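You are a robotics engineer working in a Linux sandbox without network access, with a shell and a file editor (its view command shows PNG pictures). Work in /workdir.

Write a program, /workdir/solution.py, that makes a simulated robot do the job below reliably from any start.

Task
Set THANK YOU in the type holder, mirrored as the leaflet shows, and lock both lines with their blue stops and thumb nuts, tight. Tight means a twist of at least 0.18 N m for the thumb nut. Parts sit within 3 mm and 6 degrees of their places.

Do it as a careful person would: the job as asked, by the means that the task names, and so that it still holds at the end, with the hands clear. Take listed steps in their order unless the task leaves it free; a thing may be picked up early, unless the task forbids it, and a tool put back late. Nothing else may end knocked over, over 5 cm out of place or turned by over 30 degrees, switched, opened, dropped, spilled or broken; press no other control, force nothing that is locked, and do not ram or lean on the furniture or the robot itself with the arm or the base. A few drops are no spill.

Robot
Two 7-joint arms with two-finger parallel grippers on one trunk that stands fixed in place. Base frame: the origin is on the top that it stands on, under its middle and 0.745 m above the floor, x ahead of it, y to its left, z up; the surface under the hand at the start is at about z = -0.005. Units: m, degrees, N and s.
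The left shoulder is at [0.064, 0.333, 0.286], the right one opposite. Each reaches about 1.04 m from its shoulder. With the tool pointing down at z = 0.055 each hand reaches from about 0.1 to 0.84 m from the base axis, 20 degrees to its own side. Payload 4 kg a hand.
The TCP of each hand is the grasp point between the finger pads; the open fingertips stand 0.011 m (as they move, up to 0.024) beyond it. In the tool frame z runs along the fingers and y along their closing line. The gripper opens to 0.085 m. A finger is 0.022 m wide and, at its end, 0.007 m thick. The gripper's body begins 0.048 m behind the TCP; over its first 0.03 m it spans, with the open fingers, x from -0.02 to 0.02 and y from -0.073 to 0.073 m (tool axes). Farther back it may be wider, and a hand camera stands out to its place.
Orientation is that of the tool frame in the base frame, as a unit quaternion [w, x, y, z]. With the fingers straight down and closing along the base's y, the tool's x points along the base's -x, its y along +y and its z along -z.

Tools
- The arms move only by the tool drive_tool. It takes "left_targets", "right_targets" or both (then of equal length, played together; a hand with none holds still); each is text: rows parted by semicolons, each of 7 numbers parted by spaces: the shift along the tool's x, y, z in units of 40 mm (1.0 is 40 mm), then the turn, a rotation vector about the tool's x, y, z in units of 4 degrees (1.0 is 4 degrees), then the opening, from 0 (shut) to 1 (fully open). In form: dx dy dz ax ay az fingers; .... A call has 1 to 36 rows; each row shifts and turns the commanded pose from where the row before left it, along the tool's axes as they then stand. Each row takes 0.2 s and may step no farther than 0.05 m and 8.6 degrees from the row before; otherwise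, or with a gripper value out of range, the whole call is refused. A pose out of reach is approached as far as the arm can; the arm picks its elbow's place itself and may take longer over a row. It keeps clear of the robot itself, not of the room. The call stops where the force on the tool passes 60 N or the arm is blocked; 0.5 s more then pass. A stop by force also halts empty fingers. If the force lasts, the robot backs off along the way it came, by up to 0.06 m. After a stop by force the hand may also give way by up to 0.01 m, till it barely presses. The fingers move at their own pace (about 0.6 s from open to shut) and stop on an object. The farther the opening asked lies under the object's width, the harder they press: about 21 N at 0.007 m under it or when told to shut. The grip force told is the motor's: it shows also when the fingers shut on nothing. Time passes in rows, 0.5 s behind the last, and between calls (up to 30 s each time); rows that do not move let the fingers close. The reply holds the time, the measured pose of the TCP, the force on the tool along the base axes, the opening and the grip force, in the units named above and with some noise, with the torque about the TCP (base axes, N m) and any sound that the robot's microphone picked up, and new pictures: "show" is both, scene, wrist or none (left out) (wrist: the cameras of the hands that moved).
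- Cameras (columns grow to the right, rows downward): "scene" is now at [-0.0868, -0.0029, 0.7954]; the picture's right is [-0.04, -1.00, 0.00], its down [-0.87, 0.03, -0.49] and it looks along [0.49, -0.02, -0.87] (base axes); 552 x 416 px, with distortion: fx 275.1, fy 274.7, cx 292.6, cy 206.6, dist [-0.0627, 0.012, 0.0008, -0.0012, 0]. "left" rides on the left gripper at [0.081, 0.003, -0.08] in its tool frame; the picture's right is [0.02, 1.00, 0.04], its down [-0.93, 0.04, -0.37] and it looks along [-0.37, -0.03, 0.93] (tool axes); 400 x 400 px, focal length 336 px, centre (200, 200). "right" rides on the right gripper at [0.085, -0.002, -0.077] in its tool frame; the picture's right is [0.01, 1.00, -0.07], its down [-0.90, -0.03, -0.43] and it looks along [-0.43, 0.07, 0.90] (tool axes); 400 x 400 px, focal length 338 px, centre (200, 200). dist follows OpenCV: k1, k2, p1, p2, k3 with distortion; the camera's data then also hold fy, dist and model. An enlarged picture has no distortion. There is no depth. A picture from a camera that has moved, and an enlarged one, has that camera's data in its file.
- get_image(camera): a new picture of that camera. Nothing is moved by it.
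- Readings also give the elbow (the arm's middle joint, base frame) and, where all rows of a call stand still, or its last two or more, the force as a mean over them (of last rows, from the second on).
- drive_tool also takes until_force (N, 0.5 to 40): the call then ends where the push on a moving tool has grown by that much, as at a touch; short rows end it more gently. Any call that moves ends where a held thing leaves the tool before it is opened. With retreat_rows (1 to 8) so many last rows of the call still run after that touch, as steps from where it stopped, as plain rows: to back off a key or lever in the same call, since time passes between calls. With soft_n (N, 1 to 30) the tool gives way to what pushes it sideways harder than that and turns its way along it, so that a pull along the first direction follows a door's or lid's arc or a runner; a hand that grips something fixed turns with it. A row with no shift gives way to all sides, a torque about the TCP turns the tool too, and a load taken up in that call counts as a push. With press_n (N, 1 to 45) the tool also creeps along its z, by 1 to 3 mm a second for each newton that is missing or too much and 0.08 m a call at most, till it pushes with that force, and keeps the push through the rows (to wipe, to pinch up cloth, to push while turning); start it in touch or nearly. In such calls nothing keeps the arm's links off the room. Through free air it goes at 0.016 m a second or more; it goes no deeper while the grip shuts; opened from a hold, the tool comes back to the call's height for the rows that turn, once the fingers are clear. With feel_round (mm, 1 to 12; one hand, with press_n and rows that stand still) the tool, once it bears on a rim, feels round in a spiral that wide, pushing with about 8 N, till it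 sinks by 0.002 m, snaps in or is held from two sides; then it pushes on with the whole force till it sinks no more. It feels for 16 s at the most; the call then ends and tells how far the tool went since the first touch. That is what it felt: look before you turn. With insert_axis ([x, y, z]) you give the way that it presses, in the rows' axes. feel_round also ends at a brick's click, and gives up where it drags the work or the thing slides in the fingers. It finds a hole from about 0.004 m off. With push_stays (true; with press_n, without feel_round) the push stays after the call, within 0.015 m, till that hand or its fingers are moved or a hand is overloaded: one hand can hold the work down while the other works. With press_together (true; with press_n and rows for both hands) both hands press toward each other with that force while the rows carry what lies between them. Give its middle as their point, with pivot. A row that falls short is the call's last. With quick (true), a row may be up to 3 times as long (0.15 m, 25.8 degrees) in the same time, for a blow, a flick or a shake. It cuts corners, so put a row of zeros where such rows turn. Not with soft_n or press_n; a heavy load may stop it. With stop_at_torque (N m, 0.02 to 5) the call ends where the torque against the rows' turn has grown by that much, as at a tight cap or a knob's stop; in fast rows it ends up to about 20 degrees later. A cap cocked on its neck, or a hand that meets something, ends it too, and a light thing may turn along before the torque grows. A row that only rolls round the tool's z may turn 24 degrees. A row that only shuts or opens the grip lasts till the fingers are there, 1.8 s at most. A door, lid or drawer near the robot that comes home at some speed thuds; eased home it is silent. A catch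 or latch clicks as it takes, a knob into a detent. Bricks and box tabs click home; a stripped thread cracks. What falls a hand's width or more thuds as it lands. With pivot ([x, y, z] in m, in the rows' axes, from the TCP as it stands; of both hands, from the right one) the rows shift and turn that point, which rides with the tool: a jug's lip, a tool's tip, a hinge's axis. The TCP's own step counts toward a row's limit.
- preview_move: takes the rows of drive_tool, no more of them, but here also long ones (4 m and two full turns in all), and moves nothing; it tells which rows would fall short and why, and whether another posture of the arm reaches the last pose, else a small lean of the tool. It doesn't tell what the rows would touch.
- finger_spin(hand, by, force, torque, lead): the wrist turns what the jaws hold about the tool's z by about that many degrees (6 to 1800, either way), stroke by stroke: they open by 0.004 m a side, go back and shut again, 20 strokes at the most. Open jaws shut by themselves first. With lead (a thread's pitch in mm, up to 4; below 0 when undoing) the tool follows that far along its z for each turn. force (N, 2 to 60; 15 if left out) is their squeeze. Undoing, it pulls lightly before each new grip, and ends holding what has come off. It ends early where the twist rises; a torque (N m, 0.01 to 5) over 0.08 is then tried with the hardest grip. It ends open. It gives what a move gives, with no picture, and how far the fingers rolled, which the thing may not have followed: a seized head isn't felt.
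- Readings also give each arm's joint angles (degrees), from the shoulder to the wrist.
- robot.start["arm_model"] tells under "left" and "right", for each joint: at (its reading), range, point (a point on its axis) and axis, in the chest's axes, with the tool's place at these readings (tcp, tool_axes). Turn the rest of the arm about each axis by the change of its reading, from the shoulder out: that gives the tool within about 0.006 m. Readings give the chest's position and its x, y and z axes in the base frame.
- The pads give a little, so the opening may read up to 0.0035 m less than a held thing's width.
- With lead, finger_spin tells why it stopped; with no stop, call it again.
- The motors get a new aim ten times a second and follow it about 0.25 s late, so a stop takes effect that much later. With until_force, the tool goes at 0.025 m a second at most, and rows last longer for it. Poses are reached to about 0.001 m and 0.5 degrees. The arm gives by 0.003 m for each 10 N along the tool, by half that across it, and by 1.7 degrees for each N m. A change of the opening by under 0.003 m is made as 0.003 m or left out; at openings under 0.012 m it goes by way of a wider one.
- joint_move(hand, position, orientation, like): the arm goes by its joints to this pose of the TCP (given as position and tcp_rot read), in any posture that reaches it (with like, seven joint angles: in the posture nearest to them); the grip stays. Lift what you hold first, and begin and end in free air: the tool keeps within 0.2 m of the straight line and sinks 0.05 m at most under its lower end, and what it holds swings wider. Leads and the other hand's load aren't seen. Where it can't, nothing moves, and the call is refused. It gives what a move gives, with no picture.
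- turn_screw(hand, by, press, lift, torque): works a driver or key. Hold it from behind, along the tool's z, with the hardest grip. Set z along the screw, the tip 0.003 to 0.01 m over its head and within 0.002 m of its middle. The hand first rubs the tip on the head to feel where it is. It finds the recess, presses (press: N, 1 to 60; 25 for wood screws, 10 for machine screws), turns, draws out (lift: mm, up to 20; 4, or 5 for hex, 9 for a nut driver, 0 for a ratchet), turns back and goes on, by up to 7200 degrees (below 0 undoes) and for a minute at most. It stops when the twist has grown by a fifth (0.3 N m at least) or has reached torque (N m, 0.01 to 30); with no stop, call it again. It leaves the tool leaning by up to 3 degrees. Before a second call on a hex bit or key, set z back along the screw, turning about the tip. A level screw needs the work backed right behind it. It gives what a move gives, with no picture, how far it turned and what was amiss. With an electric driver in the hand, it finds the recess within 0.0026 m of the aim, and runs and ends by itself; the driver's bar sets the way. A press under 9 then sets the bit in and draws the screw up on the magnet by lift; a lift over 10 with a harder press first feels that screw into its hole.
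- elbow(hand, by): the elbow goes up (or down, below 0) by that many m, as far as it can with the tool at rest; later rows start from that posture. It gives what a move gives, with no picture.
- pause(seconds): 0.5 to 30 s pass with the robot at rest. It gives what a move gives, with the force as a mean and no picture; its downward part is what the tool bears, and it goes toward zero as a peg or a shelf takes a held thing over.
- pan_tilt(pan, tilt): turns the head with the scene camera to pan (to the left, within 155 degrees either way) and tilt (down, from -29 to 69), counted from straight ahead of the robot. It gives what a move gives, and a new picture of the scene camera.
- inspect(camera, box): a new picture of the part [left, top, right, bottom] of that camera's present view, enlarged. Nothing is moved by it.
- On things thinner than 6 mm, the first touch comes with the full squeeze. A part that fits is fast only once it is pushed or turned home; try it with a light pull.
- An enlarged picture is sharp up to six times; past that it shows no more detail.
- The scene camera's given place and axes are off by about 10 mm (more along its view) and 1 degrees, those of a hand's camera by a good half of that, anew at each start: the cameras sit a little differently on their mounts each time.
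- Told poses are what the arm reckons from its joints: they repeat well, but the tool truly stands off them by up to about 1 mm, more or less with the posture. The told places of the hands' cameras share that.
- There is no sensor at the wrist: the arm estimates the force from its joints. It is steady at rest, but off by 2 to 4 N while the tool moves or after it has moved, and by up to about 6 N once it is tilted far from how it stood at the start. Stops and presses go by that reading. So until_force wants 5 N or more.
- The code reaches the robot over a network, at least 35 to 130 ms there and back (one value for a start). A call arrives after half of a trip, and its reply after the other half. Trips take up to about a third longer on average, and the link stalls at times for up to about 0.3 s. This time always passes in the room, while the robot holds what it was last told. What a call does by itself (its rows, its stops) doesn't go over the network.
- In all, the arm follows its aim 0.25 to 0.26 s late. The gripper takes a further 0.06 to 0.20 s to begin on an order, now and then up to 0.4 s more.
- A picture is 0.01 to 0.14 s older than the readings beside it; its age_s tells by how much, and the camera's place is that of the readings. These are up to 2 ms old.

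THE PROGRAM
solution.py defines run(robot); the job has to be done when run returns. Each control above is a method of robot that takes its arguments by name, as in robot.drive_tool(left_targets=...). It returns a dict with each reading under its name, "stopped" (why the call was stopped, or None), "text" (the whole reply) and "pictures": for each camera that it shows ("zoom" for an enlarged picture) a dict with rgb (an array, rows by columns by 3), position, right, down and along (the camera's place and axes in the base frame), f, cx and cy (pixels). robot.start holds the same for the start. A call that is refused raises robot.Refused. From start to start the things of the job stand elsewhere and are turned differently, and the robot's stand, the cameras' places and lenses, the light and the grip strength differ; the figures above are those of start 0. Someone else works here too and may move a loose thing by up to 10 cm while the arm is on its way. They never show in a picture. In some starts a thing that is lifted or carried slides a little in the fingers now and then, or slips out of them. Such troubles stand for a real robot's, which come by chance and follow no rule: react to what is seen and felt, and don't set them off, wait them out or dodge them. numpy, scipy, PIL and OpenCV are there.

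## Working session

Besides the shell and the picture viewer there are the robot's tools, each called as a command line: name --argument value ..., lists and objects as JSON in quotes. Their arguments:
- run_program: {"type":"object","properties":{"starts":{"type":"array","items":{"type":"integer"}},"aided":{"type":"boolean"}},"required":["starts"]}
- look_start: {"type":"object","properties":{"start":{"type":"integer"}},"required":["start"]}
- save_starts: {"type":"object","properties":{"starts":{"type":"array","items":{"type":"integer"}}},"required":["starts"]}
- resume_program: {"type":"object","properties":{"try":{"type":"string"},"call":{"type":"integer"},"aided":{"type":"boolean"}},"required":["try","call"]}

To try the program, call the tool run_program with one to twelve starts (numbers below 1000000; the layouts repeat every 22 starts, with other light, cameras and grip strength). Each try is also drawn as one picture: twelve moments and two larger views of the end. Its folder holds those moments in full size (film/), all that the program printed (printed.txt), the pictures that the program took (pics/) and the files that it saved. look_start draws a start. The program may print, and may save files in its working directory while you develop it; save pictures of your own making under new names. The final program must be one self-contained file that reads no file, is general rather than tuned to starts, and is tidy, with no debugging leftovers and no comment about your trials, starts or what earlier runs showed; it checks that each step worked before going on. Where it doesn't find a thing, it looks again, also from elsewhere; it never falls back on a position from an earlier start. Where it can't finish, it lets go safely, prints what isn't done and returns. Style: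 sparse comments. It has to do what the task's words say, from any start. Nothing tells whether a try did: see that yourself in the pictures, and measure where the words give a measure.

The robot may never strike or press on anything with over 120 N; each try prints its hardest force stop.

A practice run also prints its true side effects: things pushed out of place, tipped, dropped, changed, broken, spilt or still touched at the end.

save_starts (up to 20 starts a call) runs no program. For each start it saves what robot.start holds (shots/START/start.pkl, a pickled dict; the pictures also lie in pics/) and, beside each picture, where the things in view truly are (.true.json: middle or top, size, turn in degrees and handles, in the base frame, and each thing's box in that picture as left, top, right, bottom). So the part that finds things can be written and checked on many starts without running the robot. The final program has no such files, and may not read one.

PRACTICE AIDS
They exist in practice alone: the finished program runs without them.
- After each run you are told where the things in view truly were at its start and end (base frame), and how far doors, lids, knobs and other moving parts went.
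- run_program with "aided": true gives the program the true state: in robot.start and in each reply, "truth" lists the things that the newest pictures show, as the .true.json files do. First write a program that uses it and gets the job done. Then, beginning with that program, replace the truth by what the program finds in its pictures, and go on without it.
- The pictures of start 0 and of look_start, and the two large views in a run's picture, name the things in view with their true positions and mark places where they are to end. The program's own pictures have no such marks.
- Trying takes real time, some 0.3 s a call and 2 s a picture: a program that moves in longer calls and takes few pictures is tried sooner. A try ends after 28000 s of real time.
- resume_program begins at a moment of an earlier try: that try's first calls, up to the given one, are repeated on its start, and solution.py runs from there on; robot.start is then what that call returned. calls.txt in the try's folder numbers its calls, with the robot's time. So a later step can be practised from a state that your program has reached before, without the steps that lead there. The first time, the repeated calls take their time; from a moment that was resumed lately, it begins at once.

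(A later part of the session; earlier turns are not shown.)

```bash
cd /workdir && cat dev/src/g_arm.py dev/src/h_plan.py
```

```text
# ---------------------------------------------------------------- motion

CRUISE = 0.09


class Setback(Exception):
    """A step did not work; it may be tried again."""


class Arm:
    """One arm, with the pose last commanded (aim) and its latest readings."""

    def __init__(self, robot, side):
        self.robot, self.side = robot, side
        self.sign = 1 if side == "left" else -1
        self.base = np.array(robot.start["arm_model"][side]["point"][0]) * [1, 1, 0]
        self.read(robot.start)
        self.aim, self.gap = self.pose, min(self.opening, FULL_GAP)
        picture = robot.start["pictures"].get(side) or robot.get_image(camera=side)["pictures"][side]
        self.lens = View(picture)
        self.told_mount = inverse(self.pose) @ self.lens.told
        self.fix = np.eye(4)
        self.holder = None

    def read(self, reply):
        def reading(name):
            return np.array(reply[f"{self.side}_{name}"], float)

        axes = Rotation.from_quat(np.roll(reading("tcp_rot"), -1)).as_matrix()
        self.pose = frame(reading("position"), axes)
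        self.force, self.torque = reading("wrist_force"), reading("ft_torque")
        self.joints, self.elbow = reading("joint angles"), reading("elbow")
        self.opening = float(reading("opening"))
        return reply

    def mount(self):
        return self.told_mount @ self.fix

    def rods(self):
        shoulder = self.base + SHOULDER_Z * Z
        wrist = apply(self.pose, -HAND * Z)
        return [(shoulder, self.elbow, 0.062), (self.elbow, wrist, 0.06),
                (wrist, apply(self.pose, -0.04 * Z), 0.09)]

    def rows(self, poses, step, swing):
        """Rows that lead from the aim through the poses, and the pose after each row."""
        rows, stations, here = [], [], self.aim
        for goal in poses:
            way = goal[:3, 3] - here[:3, 3]
            spin = Rotation.from_matrix(here[:3, :3].T @ goal[:3, :3]).as_rotvec()
            count = int(np.ceil(max(length(way) / step, np.degrees(length(spin)) / swing, 1)))
            for _ in range(count):
                shift = here[:3, :3].T @ way / count
                numbers = [*shift / 0.04, *np.degrees(spin) / count / 4, self.gap / FULL_GAP]
                rows.append(" ".join(f"{number:.5f}" for number in numbers))
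                here = here @ nudge([*shift, *spin / count])
                stations.append(here)
        return rows, stations

    def drive(self, poses, step=0.035, swing=7.5, gap=None, touching=False, **options):
        """Drives through the poses, and tells if it stopped at a touch. In free air the arm is
        left to settle, and the next move is reckoned from where it then stands."""
        if gap is not None:
            self.gap = float(np.clip(gap, 0, FULL_GAP))
        rows, stations = self.rows([*poses] + [poses[-1]] * (0 if touching else 2), step, swing)
        for first in range(0, len(rows), 36):
            targets = {f"{self.side}_targets": ";".join(rows[first:first + 36])}
            stopped = self.read(self.robot.drive_tool(**targets, **options))["stopped"]
            goal = stations[first:first + 36][-1]
            short = length((self.pose - goal)[:3, 3]) > 5 * MM or angle_between(self.pose, goal) > 2
            settled = short or first + 36 >= len(rows)
            self.aim = self.pose if stopped or settled and not touching else goal
            if stopped and options:
                return True
            if stopped or short and not touching:
                raise Setback(stopped or f"the {self.side} arm fell short")
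        return False

    def set_gap(self, gap):
        self.drive([self.aim] * 2, gap=gap, touching=True)

    def raise_elbow(self):
        if abs(self.joints[2]) > 20:
            rise = elbow_up(self.base, self.pose)[1][2] - self.elbow[2]
            if rise > 0.01:
                with suppress(self.robot.Refused):
                    self.read(self.robot.elbow(hand=self.side, by=rise))

    def take_posture(self, tool):
        """Goes by the joints to a pose, in the posture that the plans reckon with."""
        like = elbow_up(self.base, tool)[0] * [-self.sign, 1, 1, 1, self.sign, 1, self.sign]
        orientation = np.roll(Rotation.from_matrix(tool[:3, :3]).as_quat(), 1)
        reply = self.read(self.robot.joint_move(hand=self.side, position=tool[:3, 3].tolist(),
                                                orientation=orientation.tolist(), like=like.tolist()))
        self.aim = self.pose if reply["stopped"] else tool

    def photo(self):
        picture = self.robot.get_image(camera=self.side)["pictures"][self.side]
        return View(picture, self.fix, hand_screens(self.pose, self.opening))

    def close_up(self, point, radius=0.045):
        """An enlarged picture of the ball of that radius round a point."""
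        lens = self.lens
        lens.told = self.pose @ self.told_mount
        lens.correct(self.fix)
        half = int(np.clip(radius * lens.pixels_per_m(point), lens.width / 12 + 1, lens.width / 2))
        u, v = np.clip(lens.project(point), half, lens.width - half).astype(int).tolist()
        reply = self.robot.inspect(camera=self.side, box=[u - half, v - half, u + half, v + half])
        return View(reply["pictures"]["zoom"], self.fix, hand_screens(self.pose, self.opening))


def plan_route(base, start, goal, obstacles, gap, load=None):
    """The lowest clear way that rises from the start, swings round and sinks to the goal."""
    first, last = to_polar(base, start), to_polar(base, goal)
    change = abs(last - first)
    sweep = max(change[0] + length(change[3:5]), abs((last - first)[0] + (last - first)[5]))
    count = int(max(sweep / 7, length(goal[:3, 3] - start[:3, 3]) / 0.03)) + 2
    shares = np.linspace(0, 1, count)
    tips = finger_balls(gap) if load is None else np.concatenate([finger_balls(gap), load])

    def clearance(tools):
        return np.minimum(obstacles.arm_clearance(base, tools, gap), obstacles.clearance(tools, tips))

    def climb(a, b):
        return np.linspace(a, b, int(abs(b[2] - a[2]) / 0.03) + 2)[1:-1]

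    needed = min(0.02, clearance(np.stack([start, goal])).min() - 2 * MM)
    low = min(first[2], last[2])
    if length((goal - start)[:2, 3]) > 0.06:
        low = max(low, obstacles.table + CRUISE * (obstacles.table < 0.1))
    detours = itertools.product((0, 0.03, 0.07, 0.12, 0.2, 0.28), (0, -0.06, 0.06, -0.14, 0.14, -0.25))
    for lift, bulge in sorted(detours, key=lambda detour: detour[0] + abs(detour[1])):
        across = first + np.outer(shares, last - first)
        across[:, 1] += bulge * np.sqrt(np.sin(np.pi * shares).clip(0))
        across[:, 2] = np.maximum(across[:, 2], low + lift)
        polar = np.concatenate([climb(first, across[0]), across, climb(across[-1], last)])
        tools = from_polar(base, polar)
        inner = np.minimum(length(polar - first), length(polar - last)) > 1e-9
        bent = abs(elbow_up(base, tools)[0][:, 5]) > 115
        if not np.any(inner & (bent | (clearance(tools) < needed))):
            return [*tools[inner], goal]
    return None


def viewpoints(arm, target, distance):
    """Tool poses of many headings and leans from which the hand's camera looks at a point."""
    leans = [np.eye(3)] + [turn(turn(Z, side) @ X, lean)
                           for lean in (14, 28, 42) for side in range(0, 360, 45)]
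    headings = pointing_down(bearing(target - arm.base) + np.arange(-140, 141, 20))
    axes = (np.array(leans)[:, None] @ headings).reshape(-1, 3, 3)
    return frame(target - axes @ apply(arm.mount(), distance * unit(Z - 0.08 * Y)), axes)



# ---------------------------------------------------------------- planning

PICK_PLAY, RELEASE_PLAY, SPIN_PLAY, SQUEEZE = 11 * MM, 7 * MM, 6 * MM, 30 * MM
BACK_OFF = frame(-0.055 * Z)
OVERLOOKS = frame([(-0.035, 0, -0.09), (-0.02, 0.04, -0.08), (-0.02, -0.04, -0.08), (0, 0, -0.12), (0.04, 0, -0.09)])
ACROSS_Y, ACROSS_X, ACROSS_Z = np.eye(3), turn(Z, 90), turn(X, 90)


class Grips:
    """Ways to hold a part across one of its axes: tool poses in its frame, and their costs."""

    def __init__(self, shape, across):
        half = abs(shape.half @ across)
        self.width = 2 * half[1]
        u, v = np.meshgrid(*(np.arange(0.35 * MM - h, h, 0.7 * MM) for h in half[::2]))
        face = np.column_stack([u.ravel(), 0 * u.ravel(), v.ravel()])
        solid, side = Obstacles(-1, shape.boxes), (half[1] - 0.02 * MM) * Y
        face = face[np.all(solid.distance(np.stack([face + side, face - side]) @ across.T) < 0, 0)]
        shift, depth = (w.reshape(-1, 1) * MM for w in np.meshgrid(np.arange(-12, 12.1, 1.5), np.arange(6, 23, 1.2)))
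        tools, costs = [], []
        for axes in turn(Y, np.arange(0, 360, 10)):
            x, _, z = (face @ axes).T
            touched = (abs(x - x.mean() - shift) < FINGER_HALF_WIDTH) & (z < z.min() + depth - MM)
            weights = touched / np.maximum(touched.sum(1, keepdims=True), 1)
            spread = np.sqrt(abs(weights @ (x ** 2 + z ** 2) - (weights @ x) ** 2 - (weights @ z) ** 2)) / MM
            lever = (weights @ x - x.mean()) / MM
            off_centre = abs(lever - shift[:, 0] / MM)
            good = (touched.sum(1) >= min(100, 0.33 * len(face))) & (off_centre < 6.8)
            places = (x.mean() + shift) * X + (z.min() + depth - tip_reach(self.width)) * Z
            for flip in turn(Z, [0, 180]):
                tools.append(frame(axes=across @ axes) @ frame(places[good], flip))
                costs.append(60 / spread[good] + 0.1 * off_centre[good] ** 2 + 0.2 * abs(lever[good]))
        self.tools, self.costs = np.concatenate(tools), np.concatenate(costs)


@dataclass(eq=False)
class Slot:
    """A part's place in the holder's frame, and the part once it is there."""

    shape: Shape
    line: int
    pose: np.ndarray
    part: Sighting = None
    turned: float = 0.0
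    tight: bool = False

    def __str__(self):
        return f"the {self.shape.name} of line {self.line + 1}"


def make_slots(shapes, scale):
    """All places, in the leaflet's order: spacing blocks, letters, stops, nuts."""
    blocks, letters, stops, nuts = [], [], [], []
    for line, names in enumerate(LINES):
        end = np.array([0, CHANNEL_Y[line], -CHANNEL_DEPTH]) * scale * MM
        stud = end + STUD_X[line] * scale * MM * X
        for name in names:
            shape = shapes[name]
            (letters if name in LETTERS else blocks).append(Slot(shape, line, frame(end + shape.half * [-1, 0, 1])))
            end = end - (2 * shape.half[0] + 0.05 * MM) * X
        stops.append(Slot(shapes["stop"], line, frame(stud + (BLOCK_HEIGHT / 2 * Z - STOP_HOLE * X) * scale * MM)))
        nuts.append(Slot(shapes["nut"], line, frame(stud + (STOP_PLATE + NUT_HEIGHT / 2) * scale * MM * Z)))
    return blocks + letters + stops + nuts


@dataclass(eq=False)
class Plan:
    """Which arm holds a part how, and where the part goes: into a slot, or onto the table."""

    cost: float
    arm: Arm
    grip: np.ndarray
    width: float
    goal: np.ndarray
    slot: Slot = None


def cheapest(plans):
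    return min((plan for plan in plans if plan and np.isfinite(plan.cost)), key=lambda plan: plan.cost, default=None)


class World:
    """What is known of the table, and the plans that follow from it."""

    def __init__(self, arms):
        self.arms = arms
        self.table, self.scale = TALLEST, USUAL_SCALE
        self.holder = self.holder_model = self.map = None
        self.shapes, self.slots, self.parts, self.leaflet, self.board = {}, [], [], [], []
        self.failures = []
        self._grips = {}

    def grips(self, shape, across=ACROSS_Y):
        key = shape.name, across.tobytes()
        if key not in self._grips:
            self._grips[key] = Grips(shape, across)
        return self._grips[key]

    def loose_parts(self):
        return [part for part in self.parts if all(slot.part is not part for slot in self.slots)]

    def all_found(self):
        wanted = Counter(slot.shape.name for slot in self.slots)
        missing = wanted - Counter(part.shape.name for part in self.parts if part.legible)
        return set(missing) <= set(LETTERS) and missing.total() <= sum(not part.legible for part in self.parts)

    def over_holder(self, point, margin):
        beyond = abs(apply(inverse(self.holder), point) - np.mean(FLANGE_X) * self.scale * MM * X)[:2]
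        return all(beyond < np.array([np.ptp(FLANGE_X), np.ptp(BODY_Y)]) / 2 * self.scale * MM + [margin, max(margin, 0)])

    def grounded(self, part, view, doubt):
        """A part's pose, moved along the line of sight onto the nearest thing that could bear it."""
        foot, poses = part.shape.foot(part.pose), []
        top, board = self.holder[2, 3], Obstacles(-1, self.board)
        for level, bears in ((self.table, lambda place: True),
                             (self.table + BOARD_HEIGHT, lambda place: board.distance(place) < 0.022),
                             (top, lambda place: self.over_holder(place, 0)),
                             (top - CHANNEL_DEPTH * self.scale * MM, lambda place: self.over_holder(place, 0))):
            place = view.at_height(part.place, part.place[2] + level - foot)
            if bears(place) and abs(level - max(foot, self.table)) < doubt:
                poses.append(frame(place, part.pose[:3, :3]))
        return min(poses, key=lambda pose: abs(pose[2, 3] - part.place[2]), default=part.pose)

    def part_boxes(self, without=None):
        return [item for part in self.parts if part is not without for item in moved(part.pose, part.shape.boxes)]

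    def rods(self, arm):
        """The arms' columns, the head's mast and the other arm."""
        rods = [(0 * Z, 0.3 * Z, 0.05), (0.3 * Z, np.array([-0.14, 0, 0.85]), 0.06)]
        for other in self.arms:
            rods += [(other.base, other.base + 0.3 * Z, 0.049)] + other.rods() * (other is not arm)
        return rods

    def screens(self, arm, tool):
        """What may block the view of a hand's camera, but for the hand."""
        _, elbow, wrist = elbow_up(arm.base, tool)
        own = [(arm.base + SHOULDER_Z * Z, elbow, 0.06), (elbow, wrist, 0.05)]
        return self.leaflet + [rod_box(*rod) for rod in self.rods(arm) + own]

    def obstacles(self, arm, without=None):
        boxes = self.leaflet + self.board + self.part_boxes(without)
        boxes += [box((-0.053, 0.053), (-0.053, 0.053), (-0.02, 0.003), frame(other.base)) for other in self.arms]
        if self.holder_model:
            boxes += moved(shifted(self.holder, MM * Z), self.holder_model.boxes)
        return Obstacles(self.table + 1.5 * MM, boxes, self.rods(arm))

    def costs(self, arm, tools, gaps, obstacles, lean_cost):
        """How awkward it is to stand at each tool pose and to come and go from there."""
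        flat = tools.reshape(-1, 4, 4)
        cost = np.where((lean_of(flat) < 63) & (abs(flat[:, 2, 1]) < 0.45), lean_cost * lean_of(flat), np.inf)
        close = obstacles.near(flat[:, :3, 3].mean(0), np.ptp(flat[:, :3, 3], axis=0).max() / 2 + 0.05)

        def fingers(poses):
            room = np.min([close.clearance(poses, finger_balls(gap)) for gap in gaps], 0) / MM
            return np.where(room > 0.6, 2.5 * np.maximum(2.5 - room, 0), np.inf)

        def hand(poses):
            room = obstacles.arm_clearance(arm.base, poses, max(gaps)) / MM
            return np.where(room > 7, 0.5 * np.maximum(22 - room, 0), np.inf)

        def failed(poses):
            return sum(25 * (length(poses[:, :3, 3] - pose[:3, 3]) < 0.05) * (angle_between(poses, pose) < 8)
                       for other, pose in self.failures if other is arm)

        tests = [lambda poses: np.where(Obstacles(obstacles.table).clearance(poses, finger_balls(gaps[0])[::6]) > 0,
                                        0, np.inf),
                 lambda poses: strain(arm.base, poses), fingers, hand, failed,
                 lambda poses: 0.2 * strain(arm.base, poses @ BACK_OFF),
                 lambda poses: 0.2 * strain(arm.base, shifted(poses, 0.04 * Z)),
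                 lambda poses: 0.2 * fingers(poses @ frame(-0.015 * Z)),
                 lambda poses: 0.2 * hand(poses @ BACK_OFF)]
        for test in tests:
            live = np.isfinite(cost)
            if live.any():
                cost[live] += test(flat[live])
        return cost.reshape(tools.shape[:-2])

    def pick_costs(self, arm, part, grips):
        """For each grip: its cost, and the part's symmetry that gives it."""
        twins = part.shape.symmetries[:4 if part.shape.name == "nut" else 1]
        costs = self.costs(arm, part.pose @ twins[:, None] @ grips.tools, [grips.width, grips.width + PICK_PLAY],
                           self.obstacles(arm, part), 0.25)
        return costs.min(0) + grips.costs, twins[costs.argmin(0)]

    def round_slot(self, arm, slot, part=None):
        """The obstacles at a slot. The fingers keep off the line, however it stands across its channel."""
        obstacles = self.obstacles(arm, part)
        if slot.shape.name != "nut":
            obstacles.boxes += [(self.holder @ other.pose, other.shape.half + 3 * MM * Y)
                                for other in self.slots if other.part and other.line == slot.line]
        return obstacles

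    def fits(self, arm, plan):
        """Whether a part can still be set as it now sits in the fingers."""
        tool, obstacles = self.holder @ plan.goal @ plan.grip, self.round_slot(arm, plan.slot)
        return (obstacles.clearance(tool, finger_balls(plan.width)) > -0.7 * MM
                and obstacles.arm_clearance(arm.base, tool, plan.width) > 3 * MM)

    def place_costs(self, arm, slot, tools, width, part):
        """For each grip: the cost of setting a part in a slot, and its pose in the holder."""
        goals = slot.pose @ slot.shape.symmetries
        costs = self.costs(arm, self.holder @ goals[:, None] @ tools, [width, width + RELEASE_PLAY],
                           self.round_slot(arm, slot, part), 0.5)
        return costs.min(0), goals[costs.argmin(0)]

    def plan_setting(self, part, slot, active):
        """The best way to take a part straight to its slot, and the best that the slot allows."""
        grips, plans, ideals = self.grips(slot.shape), [], []
        for arm in self.arms:
            change = 12 * (arm is not active) + 12 * (arm.holder is None)
            place, goals = self.place_costs(arm, slot, grips.tools, grips.width, part)
            ideals.append(Plan(np.min(place + grips.costs) + change, arm, None, 0, None))
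            if part.legible and np.isfinite(place).any():
                pick, twins = self.pick_costs(arm, part, grips)
                k = np.argmin(pick + place)
                plans.append(Plan(pick[k] + place[k] + change, arm, twins[k] @ grips.tools[k], grips.width,
                                  goals[k] @ inverse(twins[k]), slot))
        return cheapest(plans), cheapest(ideals)

    def free_spots(self, arm, taker):
        """A few bare places, with their costs, for one arm to put a part and the taker to fetch it."""
        room = self.map.room()
        cells, room = self.map.cells[room > 0.035], room[room > 0.035]
        around = self.obstacles(arm)
        clear = Obstacles(-1, around.boxes, around.rods).distance(cells + 0.01 * Z)
        cost = 200 * np.maximum(0.12 - clear, 0) + 400 * np.maximum(0.07 - room, 0)
        cost += 15 * length(cells - self.holder[:3, 3]) + np.where(clear > 0.04, 0, np.inf)
        for other in (arm, taker):
            cost += 300 * np.maximum(abs(length(cells - other.base) - 0.46) - 0.1, 0)
        spots = []
        while len(spots) < 3 and np.isfinite(cost).any():
            spots.append((cost.min(), cells[np.argmin(cost)]))
            cost[length(cells - spots[-1][1]) < 0.08] = np.inf
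        return spots

    def plan_rest(self, arm, taker, part, tools, costs, width):
        """The best of some grips and the best free place to put a part, as upright as it can be."""
        shape, plans, obstacles = part.shape, [], self.obstacles(arm, part)
        spots, headings = self.free_spots(arm, taker), turn(Z, np.arange(0, 360, 20))
        rests = {tuple(np.round(axes[2], 2) + 0): axes
                 for axes in (rest @ twin[:3, :3] for twin in shape.symmetries for rest in shape.rests)}
        for axes in rests.values():
            upright = max((axes @ twin[:3, :3])[2, 2] for twin in shape.symmetries)
            lying = frame(-shape.foot(frame(axes=axes)) * Z, axes)
            held = lying @ tools
            fine = (Obstacles(0).clearance(held, finger_balls(width)) > 2.2 * MM) & (lean_of(held) < 63)
            order = np.flatnonzero(fine)[np.argsort((costs + 0.25 * lean_of(held))[fine])]
            _, firsts = np.unique(np.round(tools[order, :3, 0], 2), axis=0, return_index=True)
            chosen = order[np.sort(firsts)[:14]]
            for spot_cost, spot in spots if len(chosen) else ():
                goals = frame(spot, headings) @ lying
                total = self.costs(arm, goals[:, None] @ tools[chosen], [width, width + PICK_PLAY], obstacles, 0.25)
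                facing = goals[:, :3, 0 if upright > 0.9 else 2] @ unit(spot - taker.base)
                total += costs[chosen] + 12 * abs(facing)[:, None] + spot_cost + 150 * (1 - upright)
                g, k = np.unravel_index(np.argmin(total), total.shape)
                plans.append(Plan(total[g, k], arm, tools[chosen[k]], width, goals[g]))
        return cheapest(plans)

    def plan_relay(self, part, taker):
        plans = []
        for arm, across in itertools.product(self.arms, (ACROSS_Y, ACROSS_X, ACROSS_Z)):
            grips = self.grips(part.shape, across)
            pick, twins = self.pick_costs(arm, part, grips)
            pick += 20 * (arm is not taker) + 4 * (across is not ACROSS_Y)
            good = np.isfinite(pick)
            if good.any():
                plans.append(self.plan_rest(arm, taker, part, (twins @ grips.tools)[good], pick[good], grips.width))
        return cheapest(plans)

    def plan_strokes(self, slot, active):
        """The arm and grip that turn a nut farthest without meeting the stop's head. The plan's
        goal holds the angles between which the hand can turn."""
        grips, plans, angles = self.grips(slot.shape), [], np.arange(-60, 61, 3)
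        nut, gaps = self.holder @ slot.pose, [grips.width, grips.width + SPIN_PLAY]
        for arm in self.arms:
            obstacles = self.obstacles(arm, slot.part)
            obstacles.boxes = [(pose, half + 0.8 * MM) for pose, half in obstacles.boxes]
            rough = grips.costs + self.costs(arm, nut @ grips.tools, gaps, obstacles, 0.5)
            for k in [k for k in np.argsort(rough)[:60] if np.isfinite(rough[k])]:
                tools = nut @ frame(axes=turn(Z, angles)) @ grips.tools[k]
                runs, _ = ndimage.label(np.isfinite(self.costs(arm, tools, gaps, obstacles, 0)))
                free = angles[runs == runs[len(angles) // 2]]
                cost = rough[k] + 900 / (np.ptp(free) + 1) + 8 * (arm is not active)
                plans.append(Plan(cost, arm, grips.tools[k], grips.width, free[[-1, 0]], slot))
        return cheapest(plans)
```

```bash
cd /workdir && cat dev/src/f_parts.py dev/src/e_holder.py
```

```text
# ---------------------------------------------------------------- the parts
# Sizes are nominal, in mm. A part's frame lies in its middle, with the holder's axes when set.

BODY_DEPTH, TYPE_HEIGHT, RELIEF, BLOCK_HEIGHT = 21.5, 22.0, 1.6, 19.0
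STOP_LENGTH, STOP_HEAD, STOP_PLATE, STOP_HOLE = 46.5, 14.1, 8.0, -11.3
NUT_RADIUS, NUT_HEIGHT = 12.35, 12.0
BLOCK_WIDTHS = {"short spacing block": 10.0, "long spacing block": 26.0}

# Width and clockwise outline of each letter; outlines that start at x = 0 are mirrored there.
LETTERS = {
    "T": (15.2, "0,8 6,8 6,5 1.5,5 1.5,-8 0,-8"),
    "H": (16.6, "0,1.5 4.1,1.5 4.1,7.9 7.1,7.9 7.1,-7.9 4.1,-7.9 4.1,-1.5 0,-1.5"),
    "A": (18.8, "0,8 1.4,8 8.6,-8.1 5.3,-8.1 3.8,-5 0,-5; 0,-2 2.5,-2 0,3.6"),
    "N": (17.4, "7.6,7.9 7.6,-7.9 4.55,-7.9 4.55,3.3 -4.3,-7.9 -7.6,-7.9 -7.6,7.9 -4.55,7.9 "
                "-4.55,-3.3 4.3,7.9 7.6,7.9"),
    "K": (16.2, "7,7.9 7,-7.9 3.9,-7.9 3.9,-3 1.7,-1 -3.6,-8.1 -7.5,-8.1 -0.4,1.2 -7.7,8.1 "
                "-3.1,8.1 3.9,1.3 3.9,7.9 7,7.9"),
    "Y": (18.0, "0,1.5 5,8.1 7.9,8.1 7.9,6.8 1.55,-1.7 1.55,-8 0,-8"),
    "O": (18.4, "0,8.1 3,7.7 5.6,6.45 7.4,4.5 8.1,2.1 8.1,-2.1 7.4,-4.5 5.6,-6.45 3,-7.7 0,-8.1; "
                "0,-5.05 2.2,-4.7 3.7,-4 5,-2.3 5,2.3 3.7,4 2.2,4.7 0,5.05"),
    "U": (17.0, "0,-4.9 1.7,-4.65 3.2,-3.85 4.4,-2.2 4.4,8 7.4,8 7.4,-2.2 6.75,-4.35 5.25,-6.15 "
                "2.8,-7.6 0,-8"),
}
LINES = (["short spacing block", *"THANK"], ["long spacing block", *"YOU"])
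UPRIGHT = np.eye(3)
ON_A_SIDE = [turn(X, 90), turn(Y, 90), turn(X, -90), turn(Y, -90)]


def prism(profile):
    """The edges of a profile (x, z) drawn out to the depth of the type."""
    front, back = ([(x, y, z) for x, z in profile + profile[:1]] for y in (-BODY_DEPTH / 2, BODY_DEPTH / 2))
    return [front, back, *zip(front[1:], back[1:])]


def circle(x, z, radius):
    return turn(Z, np.linspace(0, 360, int(4 * radius) + 1)) @ [radius, 0, z] + x * X


class Shape(Model):
    """A kind of part: also how it can rest, and the turns that leave it looking the same."""

    def __init__(self, name, colour, lines, boxes, rests, symmetries, scale):
        super().__init__(lines, 1.6, scale, boxes)
        self.name, self.colour, self.rests = name, colour, rests
        self.symmetries = frame(axes=symmetries)
        self.hull = np.concatenate([apply(middle, half * CUBE) for middle, half in self.boxes])
        self.half = self.hull.max(0)

    def foot(self, pose):
        return apply(pose, self.hull)[..., 2].min(-1)

    def colours(self, view, pose):
        inside = np.concatenate([apply(middle, half * CUBE * 0.6) for middle, half in self.boxes])
        return view.rectified(apply(pose, inside)[None])[0][0] + 4.0

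    def has_colour(self, view, pose):
        red, _, blue = self.colours(view, pose).T
        warmth = np.log(red / blue)
        if self.colour == "blue":
            return np.median(warmth) < -0.35
        if self.colour == "brass":
            return np.percentile(warmth, 85) > 0.55
        return -0.3 < np.percentile(warmth, 25) < 0.5


def make_shapes(scale):
    def block(width, height):
        x, z = width / 2, height / 2
        return prism([(-x, -z), (x, -z), (x, z), (-x, z)]), [box((-x, x), across, (-z, z))]

    across, shapes = (-BODY_DEPTH / 2, BODY_DEPTH / 2), []
    for name, (width, text) in LETTERS.items():
        glyph = [np.array([[*point.split(","), TYPE_HEIGHT / 2 + RELIEF] for point in line.split()], float)
                 for line in text.split(";")]
        glyph += [line[::-1] * [-1, 1, 1] for line in glyph if line[0, 0] == 0]
        edges, boxes = block(width, TYPE_HEIGHT)
        turns = turn(Z, [0, 180] if name in "HNO" else [0])
        rests = [UPRIGHT, *ON_A_SIDE[:4 // len(turns)], turn(X, 180)]
        shapes.append(Shape(name, "brass", {0: edges, -1: glyph}, boxes, rests, turns, scale))
    for name, width in BLOCK_WIDTHS.items():
        edges, boxes = block(width, BLOCK_HEIGHT)
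        turns = [UPRIGHT, turn(Z, 180), turn(X, 180), turn(Y, 180)]
        shapes.append(Shape(name, "grey", {0: edges}, boxes, [UPRIGHT, *ON_A_SIDE[:2]], turns, scale))

    x, z = STOP_LENGTH / 2, BLOCK_HEIGHT / 2
    neck, plate = x - STOP_HEAD, STOP_PLATE - z
    edges = prism([(-x, -z), (x, -z), (x, z), (neck, z), (neck, plate), (-x, plate)])
    edges += [circle(STOP_HOLE, level, 3.8) for level in (plate, -z)]
    boxes = [box((neck, x), across, (-z, z)), box((-x, x), across, (-z, plate))]
    shapes.append(Shape("stop", "blue", {0: edges}, boxes, [UPRIGHT, *ON_A_SIDE, turn(Y, 199)], [UPRIGHT], scale))

    z = NUT_HEIGHT / 2
    edges = [circle(0, side * level, radius) for side in (1, -1) for level, radius in ((z, 11.7), (z - 0.9, 12.5))]
    bore = [circle(0, z, 3.45), circle(0, -z, 3.45)[::-1]]
    x, y, _ = turn(Z, 11.25) @ (NUT_RADIUS * X)
    boxes = [box((-x, x), (-y, y), (-z, z), frame(axes=axes)) for axes in turn(Z, np.arange(8) * 22.5)]
    shapes.append(Shape("nut", "grey", {0: edges, -1: 2 * bore}, boxes, [UPRIGHT, ON_A_SIDE[1]],
                        turn(Z, np.arange(0, 360, 45)), scale))
    return {shape.name: shape for shape in shapes}


def settle(shape, views, pose, reaches=(7, 7, 5, 4, 3, 2)):
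    """Fits a part from a rough pose: flat on a face, unless it clearly leans."""
    up = max(((rest @ twin[:3, :3])[2] for rest in shape.rests for twin in shape.symmetries),
             key=lambda axis: axis @ pose[2, :3])
    righting = Rotation.align_vectors([Z], [pose[:3, :3] @ up])[0].as_matrix()
    flat = shape.fit(views, frame(pose[:3, 3], righting @ pose[:3, :3]), [5, 5, 4, 0, 0, 6], reaches)
    leaning = shape.fit(views, pose, [5, 5, 4, 8, 8, 6], reaches)
    clearly = leaning.merit > 1.1 * flat.merit and up @ leaning.pose[2, :3] < np.cos(np.radians(4))
    return leaning if clearly else flat


def recognise(views, point, shapes, plausible, expected=None):
    """The part whose middle is near a point in close-ups, or None."""
    view = views[0]
    edges = EdgeMap(view, point, 16 * MM)

    def guesses(shape, rest):
        repeats = sum(rest[2] @ twin[:3, :3] @ rest[2] > 0.99 for twin in shape.symmetries)
        poses = frame(point, turn(Z, np.arange(0, 360 / repeats, 6)) @ rest)
        tried = [edges.slide(shape, pose) for pose in poses]
        merits = np.array([guess.merit for guess in tried])
        peaks = np.flatnonzero(merits >= ndimage.maximum_filter1d(merits, 5, mode="wrap"))
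        return [tried[k] for k in peaks if plausible(tried[k])]

    def fitted(guess, favour=1.0):
        part = settle(guess.shape, [view], guess.pose)
        if len(views) > 1:
            part = replace(settle(guess.shape, views, part.pose), share=part.share)
        part.merit *= favour * (1.12 if part.pose[2, 2] > 0.99 else 1)
        part.legible = part.shape.colour != "brass" or unit(view.eye - part.place) @ part.pose[:3, 2] > 0.3
        return [part] if plausible(part) and abs(part.place[2] - point[2]) < 25 * MM else []

    found = []
    if expected:
        found = fitted(edges.slide(expected.shape, expected.pose), 1.1)
        for part in found:
            part.legible |= expected.legible
    for rests, number in ((slice(1), 6), (slice(1, None), 24)):
        if found and max(found, key=merit_of).share > 0.9:
            break
        ranked = [guess for shape in shapes for rest in shape.rests[rests] for guess in guesses(shape, rest)]
        for guess in sorted(ranked, key=merit_of)[-number:]:
            found += fitted(guess)
    best = max(found, key=merit_of, default=None)
    return best if best and best.share > 0.62 and best.merit > 24 * len(views) else None


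# ---------------------------------------------------------------- the holder
# Its frame lies on its top, between the channels' closed ends; x points away from the studs
# and y toward the first line. Sizes are nominal, in mm, and are scaled to what is seen.

CHANNEL_Y, CHANNEL_WIDTH, CHANNEL_LENGTH, CHANNEL_DEPTH = (24.5, -24.5), 22.8, 162.7, 7.0
CHAMFER_WIDTH, CHAMFER_DEPTH = 1.0, 1.8
STUD_X, STUD_TOP = (-131.6, -116.3), 12.2
BODY_X, BODY_Y, BODY_HEIGHT = (-171.15, 8.45), (-49.0, 49.0), 18.3
FLANGE_X, FLANGE_Y = (-185.0, 22.0), (-39.0, 39.0)
LABEL_X, LABEL_Y = (-91.85, -9.85), (-5.85, 5.85)
HOLDER_MIDDLE = np.array([-79 * MM, 0, 0])
USUAL_SCALE = 0.97
PAD = np.array([10.7, 0, 5]) * MM


def outline(xs, ys, z, margin=0):
    xs, ys = np.add(xs, (-margin, margin)), np.add(ys, (-margin, margin))
    return [(xs[i], ys[j], z) for i, j in ((0, 0), (1, 0), (1, 1), (0, 1), (0, 0))]


def holder_model(scale):
    channels = [((-CHANNEL_LENGTH, 0), (y - CHANNEL_WIDTH / 2, y + CHANNEL_WIDTH / 2)) for y in CHANNEL_Y]
    lines = {-1: [outline(*channel, -CHAMFER_DEPTH) for channel in channels],
             0: [outline(*channel, 0, CHAMFER_WIDTH) for channel in channels] + [outline(BODY_X, BODY_Y, 0)],
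             1: [outline(LABEL_X, LABEL_Y, 0.2)]}
    inner, outer = channels[0][1] + CHAMFER_WIDTH * np.array([-1, 1])
    walls = [(BODY_X, ys) for ys in ((BODY_Y[0], -outer), (-inner, inner), (outer, BODY_Y[1]))]
    walls += [(xs, BODY_Y) for xs in ((BODY_X[0], -CHANNEL_LENGTH - CHAMFER_WIDTH), (CHAMFER_WIDTH, BODY_X[1]))]
    boxes = [box(*wall, (-BODY_HEIGHT, 0)) for wall in walls]
    boxes += [box(FLANGE_X, FLANGE_Y, (-BODY_HEIGHT, -CHANNEL_DEPTH))]
    boxes += [box((x - 3, x + 3), (y - 3, y + 3), (0, STUD_TOP)) for x, y in zip(STUD_X, CHANNEL_Y)]
    return Model(lines, 2.0, scale, boxes)


def pad_model(gap):
    """The grey strips that the finger pads turn toward the hand's camera, in the tool frame."""
    y, tip = gap / 2 / MM, tip_reach(gap) / MM
    strips = [np.roll(outline(ys, (tip - 36.1, tip - 2), 10.7), 1, 1)
              for ys in ((y + 1.6, y + 6.9), (-y - 6.9, -y - 1.6))]
    return Model({sense: [strip[k:k + 2] for strip in strips for k in (sense, sense + 2)]
                  for sense in (0, 1)}, 0.8, 1.0)


def holder_shades(points):
    """Rough brightness of the holder and the table round it."""
    x, y = points[..., 0] / MM / USUAL_SCALE, abs(points[..., 1]) / MM / USUAL_SCALE
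    channel = (-CHANNEL_LENGTH, 0), CHANNEL_Y[0] + CHANNEL_WIDTH * np.array([-0.5, 0.5])
    shade = np.ones(x.shape, np.float32)
    for xs, ys, value in ((FLANGE_X, FLANGE_Y, 0.1), (BODY_X, BODY_Y, 0.4), (*channel, 0), (LABEL_X, LABEL_Y, 1.2)):
        shade[(x > xs[0]) & (x < xs[1]) & (y > ys[0]) & (y < ys[1])] = value
    return shade


def spot_holder(view, centre, half, step):
    """The likeliest poses of the holder within a square of the table, as (likeness, pose)."""
    def band(image):
        return cv2.GaussianBlur(image, (0, 0), 1) - cv2.GaussianBlur(image, (0, 0), 0.02 / step)

    grid = level_grid(centre, half + 0.12, step)
    colours, inside = view.rectified(grid)
    tone = band(np.log(colours.astype(np.float32).mean(-1) + 40)) * inside
    patch = level_grid([0, 0, 0], 0.12, step)
    headings = np.arange(0, 360, 4)
    likeness = np.stack([
        cv2.matchTemplate(tone, band(holder_shades(patch @ turn(Z, heading) + HOLDER_MIDDLE)),
                          cv2.TM_CCOEFF_NORMED) for heading in headings])
    edge = len(patch) // 2
    middles = grid[edge:, edge:][:likeness.shape[1], :likeness.shape[2]]
    likeness *= view.shows(view.project(middles))
    found = []
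    for _ in range(3):
        k, row, column = np.unravel_index(np.argmax(likeness), likeness.shape)
        pose = frame(middles[row, column], turn(Z, headings[k])) @ frame(-HOLDER_MIDDLE)
        found.append((float(likeness[k, row, column]), pose))
        likeness[:, length(middles - middles[row, column]) < 0.08] = 0
    return found


def track_holder(view, model, pose):
    """The holder as one picture shows it, from a pose that may be off by 3 cm."""
    middle = apply(pose, HOLDER_MIDDLE)
    edges = EdgeMap(view, middle, 0.03)
    starts = [edges.slide(model, shifted(pose, (view.eye - middle) * share)).pose for share in (-0.05, 0, 0.05)]
    return max((model.fit([view], start, [15, 15, 15, 3, 3, 4], (8, 6, 5, 4, 3, 2)) for start in starts),
               key=merit_of)


def fit_camera(sightings, holder, scale, holder_known, finger=None):
    """The error of a hand camera's mount, and the holder's pose and scale, from pairs of a picture
    and the holder as it shows there. `finger` is one point as told and as seen, in the camera's axes."""
    marks, seen = holder_model(1.0).strokes[::6, 0], []
    for view, sighting in sightings:
        points = apply(sighting.pose, sighting.shape.strokes[::6, 0])
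        seen.append((view, marks[view.sees(points)], view.project(points[view.sees(points)])))
    doubt = [1.5 * MM] * 3 + [0, 0, 0.003, 0] if holder_known else [0.03] * 3 + [0, 0, 0.1, 0.1]
    spreads = np.array([8 * MM] * 3 + [0.015] * 3 + doubt + ([0.4 * MM] * 3 + [8e-4] * 3) * len(seen))

    def misses(scaled):
        values, rows = scaled * spreads, [scaled]
        for (view, points, pixels), slack in zip(seen, values[13:].reshape(-1, 6)):
            view.correct(nudge(values) @ nudge(slack))
            drawn = view.project(apply(holder @ nudge(values[6:]), points * (scale + values[12])))
            rows.append((drawn - pixels).ravel() / 0.4)
        if finger:
            rows.append(np.cross(apply(inverse(nudge(values)), finger[0]), unit(finger[1])) / (0.08 * MM))
        return np.concatenate(rows)

    values = least_squares(misses, np.zeros(len(spreads)), loss="soft_l1", f_scale=2).x * spreads
    return nudge(values), holder @ nudge(values[6:]), scale + values[12]


def finger_offset(view, tool, gap):
    """Where the finger pads seem to be off their place, in the tool's axes."""
    pads, bare = pad_model(gap), view.behind([], keep=False)
    fits = [pads.fit([bare], tool @ frame(np.array([0, y, z]) * MM), [0, 2, 2, 0, 0, 0], (4, 3, 2), tool[:3, :3])
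            for y in (-1.2, 0, 1.2) for z in (-3, -1.5, 0, 1.5, 3)]
    return apply(inverse(tool), max(fits, key=merit_of).place)
```

```bash
cd /workdir && cat dev/src/d_edges.py dev/src/c_view.py; cat dev/dv.py dev/show.py dev/tw.py; ls runs | tail -12
```

```text
def strokes_along(lines, spacing):
    """Cuts polylines into short strokes; each is its middle and a point a little farther on."""
    strokes = []
    for line in lines:
        for start, end in itertools.pairwise(np.asarray(line, float)):
            count = max(1, round(length(end - start) / spacing))
            middles = start + np.outer((np.arange(count) + 0.5) / count, end - start)
            strokes.append(np.stack([middles, middles + 0.1 * spacing * unit(end - start)], 1))
    return np.concatenate(strokes)


def nearest_edges(view, strokes, senses, reach):
    """For strokes in pixels: the normal, the way along it to an edge, and its contrast."""
    tangent = unit(strokes[:, 1] - strokes[:, 0])
    normal = np.column_stack([tangent[:, 1], -tangent[:, 0]])
    offsets = np.arange(-reach - 1, reach + 1.25, 0.5)
    line = strokes[:, :1] + offsets[:, None] * normal[:, None]
    profile = sum(sample(view.tones(0.9), line + s * tangent[:, None]) for s in (-2, 0, 2)) / 3
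    change = profile[:, 2:] - profile[:, :-2]
    strength = np.where(senses[:, None] == 0, length(change) / np.sqrt(3), senses[:, None] * change.mean(-1))
    offsets = offsets[2:-2]
    before, middle, after = strength[:, :-2], strength[:, 1:-1], strength[:, 2:]
    peaks = np.where((middle >= before) & (middle >= after), np.maximum(middle, 0), 0)
    best = np.argmax(np.sqrt(peaks.clip(0, 0.1)) * np.exp(-0.5 * (offsets / reach) ** 2), 1)
    pick = np.arange(len(best)), best
    bend = np.minimum(before[pick] - 2 * middle[pick] + after[pick], -1e-6)
    offset = offsets[best] + np.clip(0.25 * (before[pick] - after[pick]) / bend, -0.25, 0.25)
    return normal, offset, peaks[pick]


def clearness(contrast):
    return np.clip((contrast - 0.006) / 0.016, 0, 1)


class Model:
    """The edges that a thing shows. A stroke's sense is +1 if its left is the brighter side,
    -1 if its right is, and 0 if either may be."""

    def __init__(self, lines_by_sense, spacing, scale, boxes=()):
        groups = {sense: strokes_along(lines, spacing) for sense, lines in lines_by_sense.items()}
        self.strokes = np.concatenate(list(groups.values())) * scale * MM
        self.spacing = spacing * scale * MM
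        self.senses = np.repeat(list(groups), [len(group) for group in groups.values()])
        self.boxes = [(frame(pose[:3, 3] * scale * MM, pose[:3, :3]), half * scale * MM)
                      for pose, half in boxes]

    def facing(self, view, pose):
        return ~screened(self.strokes[:, 0], (view.eye - pose[:3, 3]) @ pose[:3, :3], self.boxes)

    def match(self, view, pose, reach):
        """The strokes that a picture shows, their pixels, and the edges next to them."""
        seen = self.facing(view, pose) & view.sees(apply(pose, self.strokes[:, 0]))
        seen[:2] |= seen.sum() < 2
        pixels = view.project(apply(pose, self.strokes[seen]))
        return self.strokes[seen, 0], pixels[:, 0], *nearest_edges(view, pixels, self.senses[seen], reach)

    def rate(self, views, pose):
        shares, merit = [], 0.0
        for view in views:
            _, pixels, _, offset, contrast = self.match(view, pose, 3)
            spacing = self.spacing * view.pixels_per_m(pose[:3, 3])
            own = 1 / np.sum(np.clip(1 - length(pixels[:, None] - pixels) / spacing, 0, 1), 1)
            hit = clearness(contrast) * np.clip(2.2 - abs(offset), 0, 1)
            shares.append(own @ hit / max(own.sum(), 20))
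            merit += own @ (hit * np.clip(0.5 + 6 * contrast, 0, 1) - 0.3 * (1 - hit))
        return Sighting(self, pose, min(shares), merit)

    def fit(self, views, pose, spreads, reaches=(6, 4, 3, 2), axes=np.eye(3)):
        """Moves the model onto the edges in the pictures. The spreads tell how far it is
        expected to shift (mm) along the axes and to turn (degrees) about them."""
        spreads = np.concatenate([np.multiply(spreads[:3], MM), np.radians(spreads[3:])])
        pivot = frame(pose[:3, 3], axes)
        inner, values = inverse(pivot) @ pose, np.zeros(6)
        for reach in reaches:
            poses = np.array([pivot @ nudge((values + 1e-3 * step) * spreads) @ inner
                              for step in np.eye(7, 6, -1)])
            equations = []
            for view in views:
                points, pixels, normal, offset, contrast = self.match(view, poses[0], reach)
                slopes = np.sum((view.project(apply(poses[1:], points)) - pixels) * normal, -1).T / 1e-3
                equations.append((slopes, offset, clearness(contrast)))
            slopes, offset, weight = map(np.concatenate, zip(*equations))
            change = np.zeros(6)
            for width in (reach, reach / 2, reach / 3):
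                trust = weight / (1 + ((offset - slopes @ change) / width) ** 2) ** 2
                change = np.linalg.solve(slopes.T @ (slopes * trust[:, None]) + np.eye(6),
                                         slopes.T @ (offset * trust) - values)
            values = values + change
        return self.rate(views, pivot @ nudge(values * spreads) @ inner)


@dataclass(eq=False)
class Sighting:
    """A model at a pose, with the share of it that lies on edges and how much edge it explains."""

    shape: Model
    pose: np.ndarray
    share: float = 1.0
    merit: float = 0.0
    legible: bool = True
    circled: bool = False
    relays: int = 0

    @property
    def place(self):
        return self.pose[:3, 3]


def merit_of(sighting):
    return sighting.merit


class EdgeMap:
    """How clear an edge of each direction is at each pixel, for searching round a point."""

    DIRECTIONS = 12

    def __init__(self, view, point, radius):
        density = view.pixels_per_m(point)
        self.view, self.shrink = view, min(0.7, 1300 / density)
        self.reach = int(radius * density * self.shrink) + 1
        tones = cv2.resize(view.tones(0.7 / self.shrink), None, fx=self.shrink, fy=self.shrink)
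        across, down = (cv2.Sobel(tones, -1, *order) / 8 for order in ((1, 0), (0, 1)))
        angles = np.arange(self.DIRECTIONS) * np.pi / self.DIRECTIONS
        slopes = np.stack([length(across * np.cos(a) + down * np.sin(a)) for a in angles])
        steepest = slopes.max(0)
        sharp = steepest - cv2.morphologyEx(steepest, cv2.MORPH_OPEN, np.ones((7, 7)))
        maps = sharp ** 2 / (sharp ** 2 + 0.03 ** 2) * (slopes / (steepest + 1e-9)) ** 8
        margin, side = self.reach + 1, 2 * self.reach + 1
        maps = np.pad(maps.astype(np.float32), ((0, 0), (margin, margin), (margin, margin)))
        self.windows = np.lib.stride_tricks.sliding_window_view(maps, (side, side), (1, 2))

    def slide(self, shape, pose, normal=Z):
        """Slides a model within a plane to where it lies on edges best."""
        view, place = self.view, pose[:3, 3]
        strokes = view.project(apply(pose, shape.strokes[shape.facing(view, pose)]))
        angles = bearing(strokes[:, 1] - strokes[:, 0]) + 90
        k = np.rint(angles * self.DIRECTIONS / 180).astype(int) % self.DIRECTIONS
        cells = np.rint((strokes[:, 0] + 0.5) * self.shrink + 0.5).astype(int)
        u, v = np.clip(cells, 0, np.array(self.windows.shape[2:0:-1]) - 1).T
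        clarity = self.windows[k, v, u].sum(0) / max(len(k), 1)
        row, column = np.unravel_index(np.argmax(clarity), clarity.shape)
        ray = view.rays(view.project(place) + (np.array([column, row]) - self.reach) / self.shrink)
        place = view.eye + ray * ((place - view.eye) @ normal) / (ray @ normal)
        return Sighting(shape, frame(place, pose[:3, :3]), 0, (clarity.max() - 0.15) * len(k) ** 0.4)

# ---------------------------------------------------------------- pictures

class View:
    """A picture with its camera. `fix` corrects the told camera pose, in the camera's axes."""

    def __init__(self, picture, fix=np.eye(4), screens=()):
        self.rgb = np.asarray(picture["rgb"], np.uint8)
        self.height, self.width = self.rgb.shape[:2]
        axes = np.column_stack([picture[key] for key in ("right", "down", "along")])
        self.told = frame(picture["position"], Rotation.from_matrix(axes).as_matrix())
        self.focal = np.array([picture["f"], picture.get("fy", picture["f"])], float)
        self.centre = np.array([picture["cx"], picture["cy"]], float) - 0.5
        self.distortion = picture.get("dist")
        self.screens = list(screens)
        self._tones = {}
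        self.correct(fix)

    def correct(self, fix):
        self.pose = self.told @ fix
        self.eye = self.pose[:3, 3]

    def behind(self, boxes, keep=True):
        """The same picture, with other things known to block the view."""
        view = copy.copy(self)
        view.screens = self.screens * keep + list(boxes)
        return view

    def project(self, points):
        local = (np.asarray(points) - self.eye) @ self.pose[:3, :3]
        flat = local[..., :2] / np.maximum(local[..., 2:], 1e-3)
        if self.distortion is not None:
            square = np.minimum(np.sum(flat ** 2, -1, keepdims=True), 2.5)
            flat = flat * (1 + self.distortion[0] * square + self.distortion[1] * square ** 2)
        return self.centre + self.focal * flat

    def shows(self, pixels, margin=2):
        return np.all((pixels >= margin) & (pixels < [self.width - margin, self.height - margin]), -1)

    def sees(self, points, margin=4):
        return self.shows(self.project(points), margin) & ~screened(points, self.eye, self.screens)

    def rays(self, pixels):
        flat = (np.asarray(pixels, float) - self.centre) / self.focal
        return unit(np.concatenate([flat, np.ones_like(flat[..., :1])], -1)) @ self.pose[:3, :3].T

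    def at_height(self, point, z):
        """Where the line of sight through a point has the height z."""
        ray = np.asarray(point) - self.eye
        return self.eye + ray * (z - self.eye[2]) / ray[..., 2:]

    def pixels_per_m(self, point):
        return self.focal[0] / max((point - self.eye) @ self.pose[:3, 2], 0.02)

    def tones(self, blur):
        """Smoothed logarithmic colours, in which an edge is as strong in shade as in light."""
        if blur not in self._tones:
            smooth = cv2.GaussianBlur(self.rgb.astype(np.float32), (0, 0), blur)
            self._tones[blur] = np.log(smooth + 40)
        return self._tones[blur]

    def rectified(self, points):
        """The colours at a grid of points, and which of the points are in the picture."""
        pixels = self.project(points)
        return sample(self.rgb, pixels), self.shows(pixels)


def sample(image, pixels):
    pixels = np.clip(pixels, -9, 9999).astype(np.float32)
    return cv2.remap(image, pixels[..., 0], pixels[..., 1], cv2.INTER_LINEAR,
                     borderMode=cv2.BORDER_REPLICATE)


def level_grid(centre, half, step):
    ticks = np.arange(-half, half + step / 2, step)
    x, y = np.meshgrid(ticks, ticks)
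    return np.stack([x, y, 0 * x], -1) + centre

import glob,json,os,sys,pickle
for f in sorted(glob.glob('/workdir/dev/src/[a-y]_*.py')): exec(compile(open(f).read(),f,'exec'))
np.set_printoptions(suppress=True,precision=4,linewidth=170)
def loadpic(f):
    d=json.load(open(f[:-4]+'.json'));d['rgb']=cv2.imread(f)[:,:,::-1].copy();return d
def lastrun(start=None):
    return sorted(glob.glob('/workdir/runs/*'+('' if start is None else '_start%d'%start)))[-1]
def save(name,rgb): cv2.imwrite('/workdir/dev/'+name+'.png',np.ascontiguousarray(rgb[:,:,::-1]))
def tile(ims,cols):
    h=max(i.shape[0] for i in ims);w=max(i.shape[1] for i in ims)
    ims=[np.pad(i,((0,h-i.shape[0]),(0,w-i.shape[1]),(0,0))) for i in ims]
    while len(ims)%cols: ims.append(ims[0]*0)
    return np.vstack([np.hstack(ims[i:i+cols]) for i in range(0,len(ims),cols)])
def asview(d):
    v=View.__new__(View);v.__dict__.update(d);v._tones={};return v
def rd(run): 
    return run if '/' in str(run) else sorted(glob.glob('/workdir/runs/*_start%s'%run))[-1]
def lv(run,n):
    d=pickle.load(open(f'{rd(run)}/v{n:04d}.pkl','rb'));d['rgb']=cv2.imdecode(d.pop('png'),1);return asview(d)
def overlay(v,f,size=None,col=(255,0,0),k=1):
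    im=cv2.resize(v.rgb,None,fx=k,fy=k,interpolation=cv2.INTER_CUBIC)
    for f in (f if isinstance(f,list) else [f]):
      if f:
        P=apply(f.pose,f.shape.strokes[f.shape.facing(v,f.pose),0])
        for q in v.project(P[v.sees(P)]): cv2.circle(im,tuple(np.rint((q+.5)*k-.5).astype(int)),1,col,-1)
    return im if size is None else cv2.resize(im,(size,size),interpolation=cv2.INTER_AREA)
def label(im,t):
    im=np.ascontiguousarray(im).copy();cv2.putText(im,str(t),(2,14),0,.45,(0,0,0),3);cv2.putText(im,str(t),(2,14),0,.45,(255,255,255),1);return im
def ps(p): return f"{np.round(p[:3,3]*1e3,1)} {np.round(Rotation.from_matrix(p[:3,:3]).as_rotvec(degrees=True),2)}"
exec(open('/workdir/dev/dv.py').read())
cols=int(sys.argv[1]);k=float(sys.argv[2]);ims=[]
for a in sys.argv[3:]:
    r,ns=a.split(':')
    for n in ns.split(','): ims.append(label(cv2.resize(lv(r,int(n)).rgb,None,fx=k,fy=k,interpolation=cv2.INTER_CUBIC if k>1 else cv2.INTER_AREA),f'{r[-8:]}:{n}'))
save('a',tile(ims,cols))
import re,sys,glob,os
for s in sys.argv[1:]:
    o='== '+s;n=0
    for l in open(sorted(glob.glob(f'/workdir/runs/*_start{s}'))[-1]+'/log.txt'):
        if ' tighten(' in l: o+='\nT:'
        m=re.search(r' stroke \[(.*?)\] = \[(.*?)\]',l)
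        if m and n<int(os.environ.get('N',120)): n+=1;o+=' '+('*' if m[1].count(',')>1 else '')+str(round(float(m[2].split()[-1])*100))
    print(o)
018_start3
019_start17
020_start10
020_start12
020_start14
020_start3
021_start13
021_start21
021_start3
021_start8
022_start17
022_start39
```

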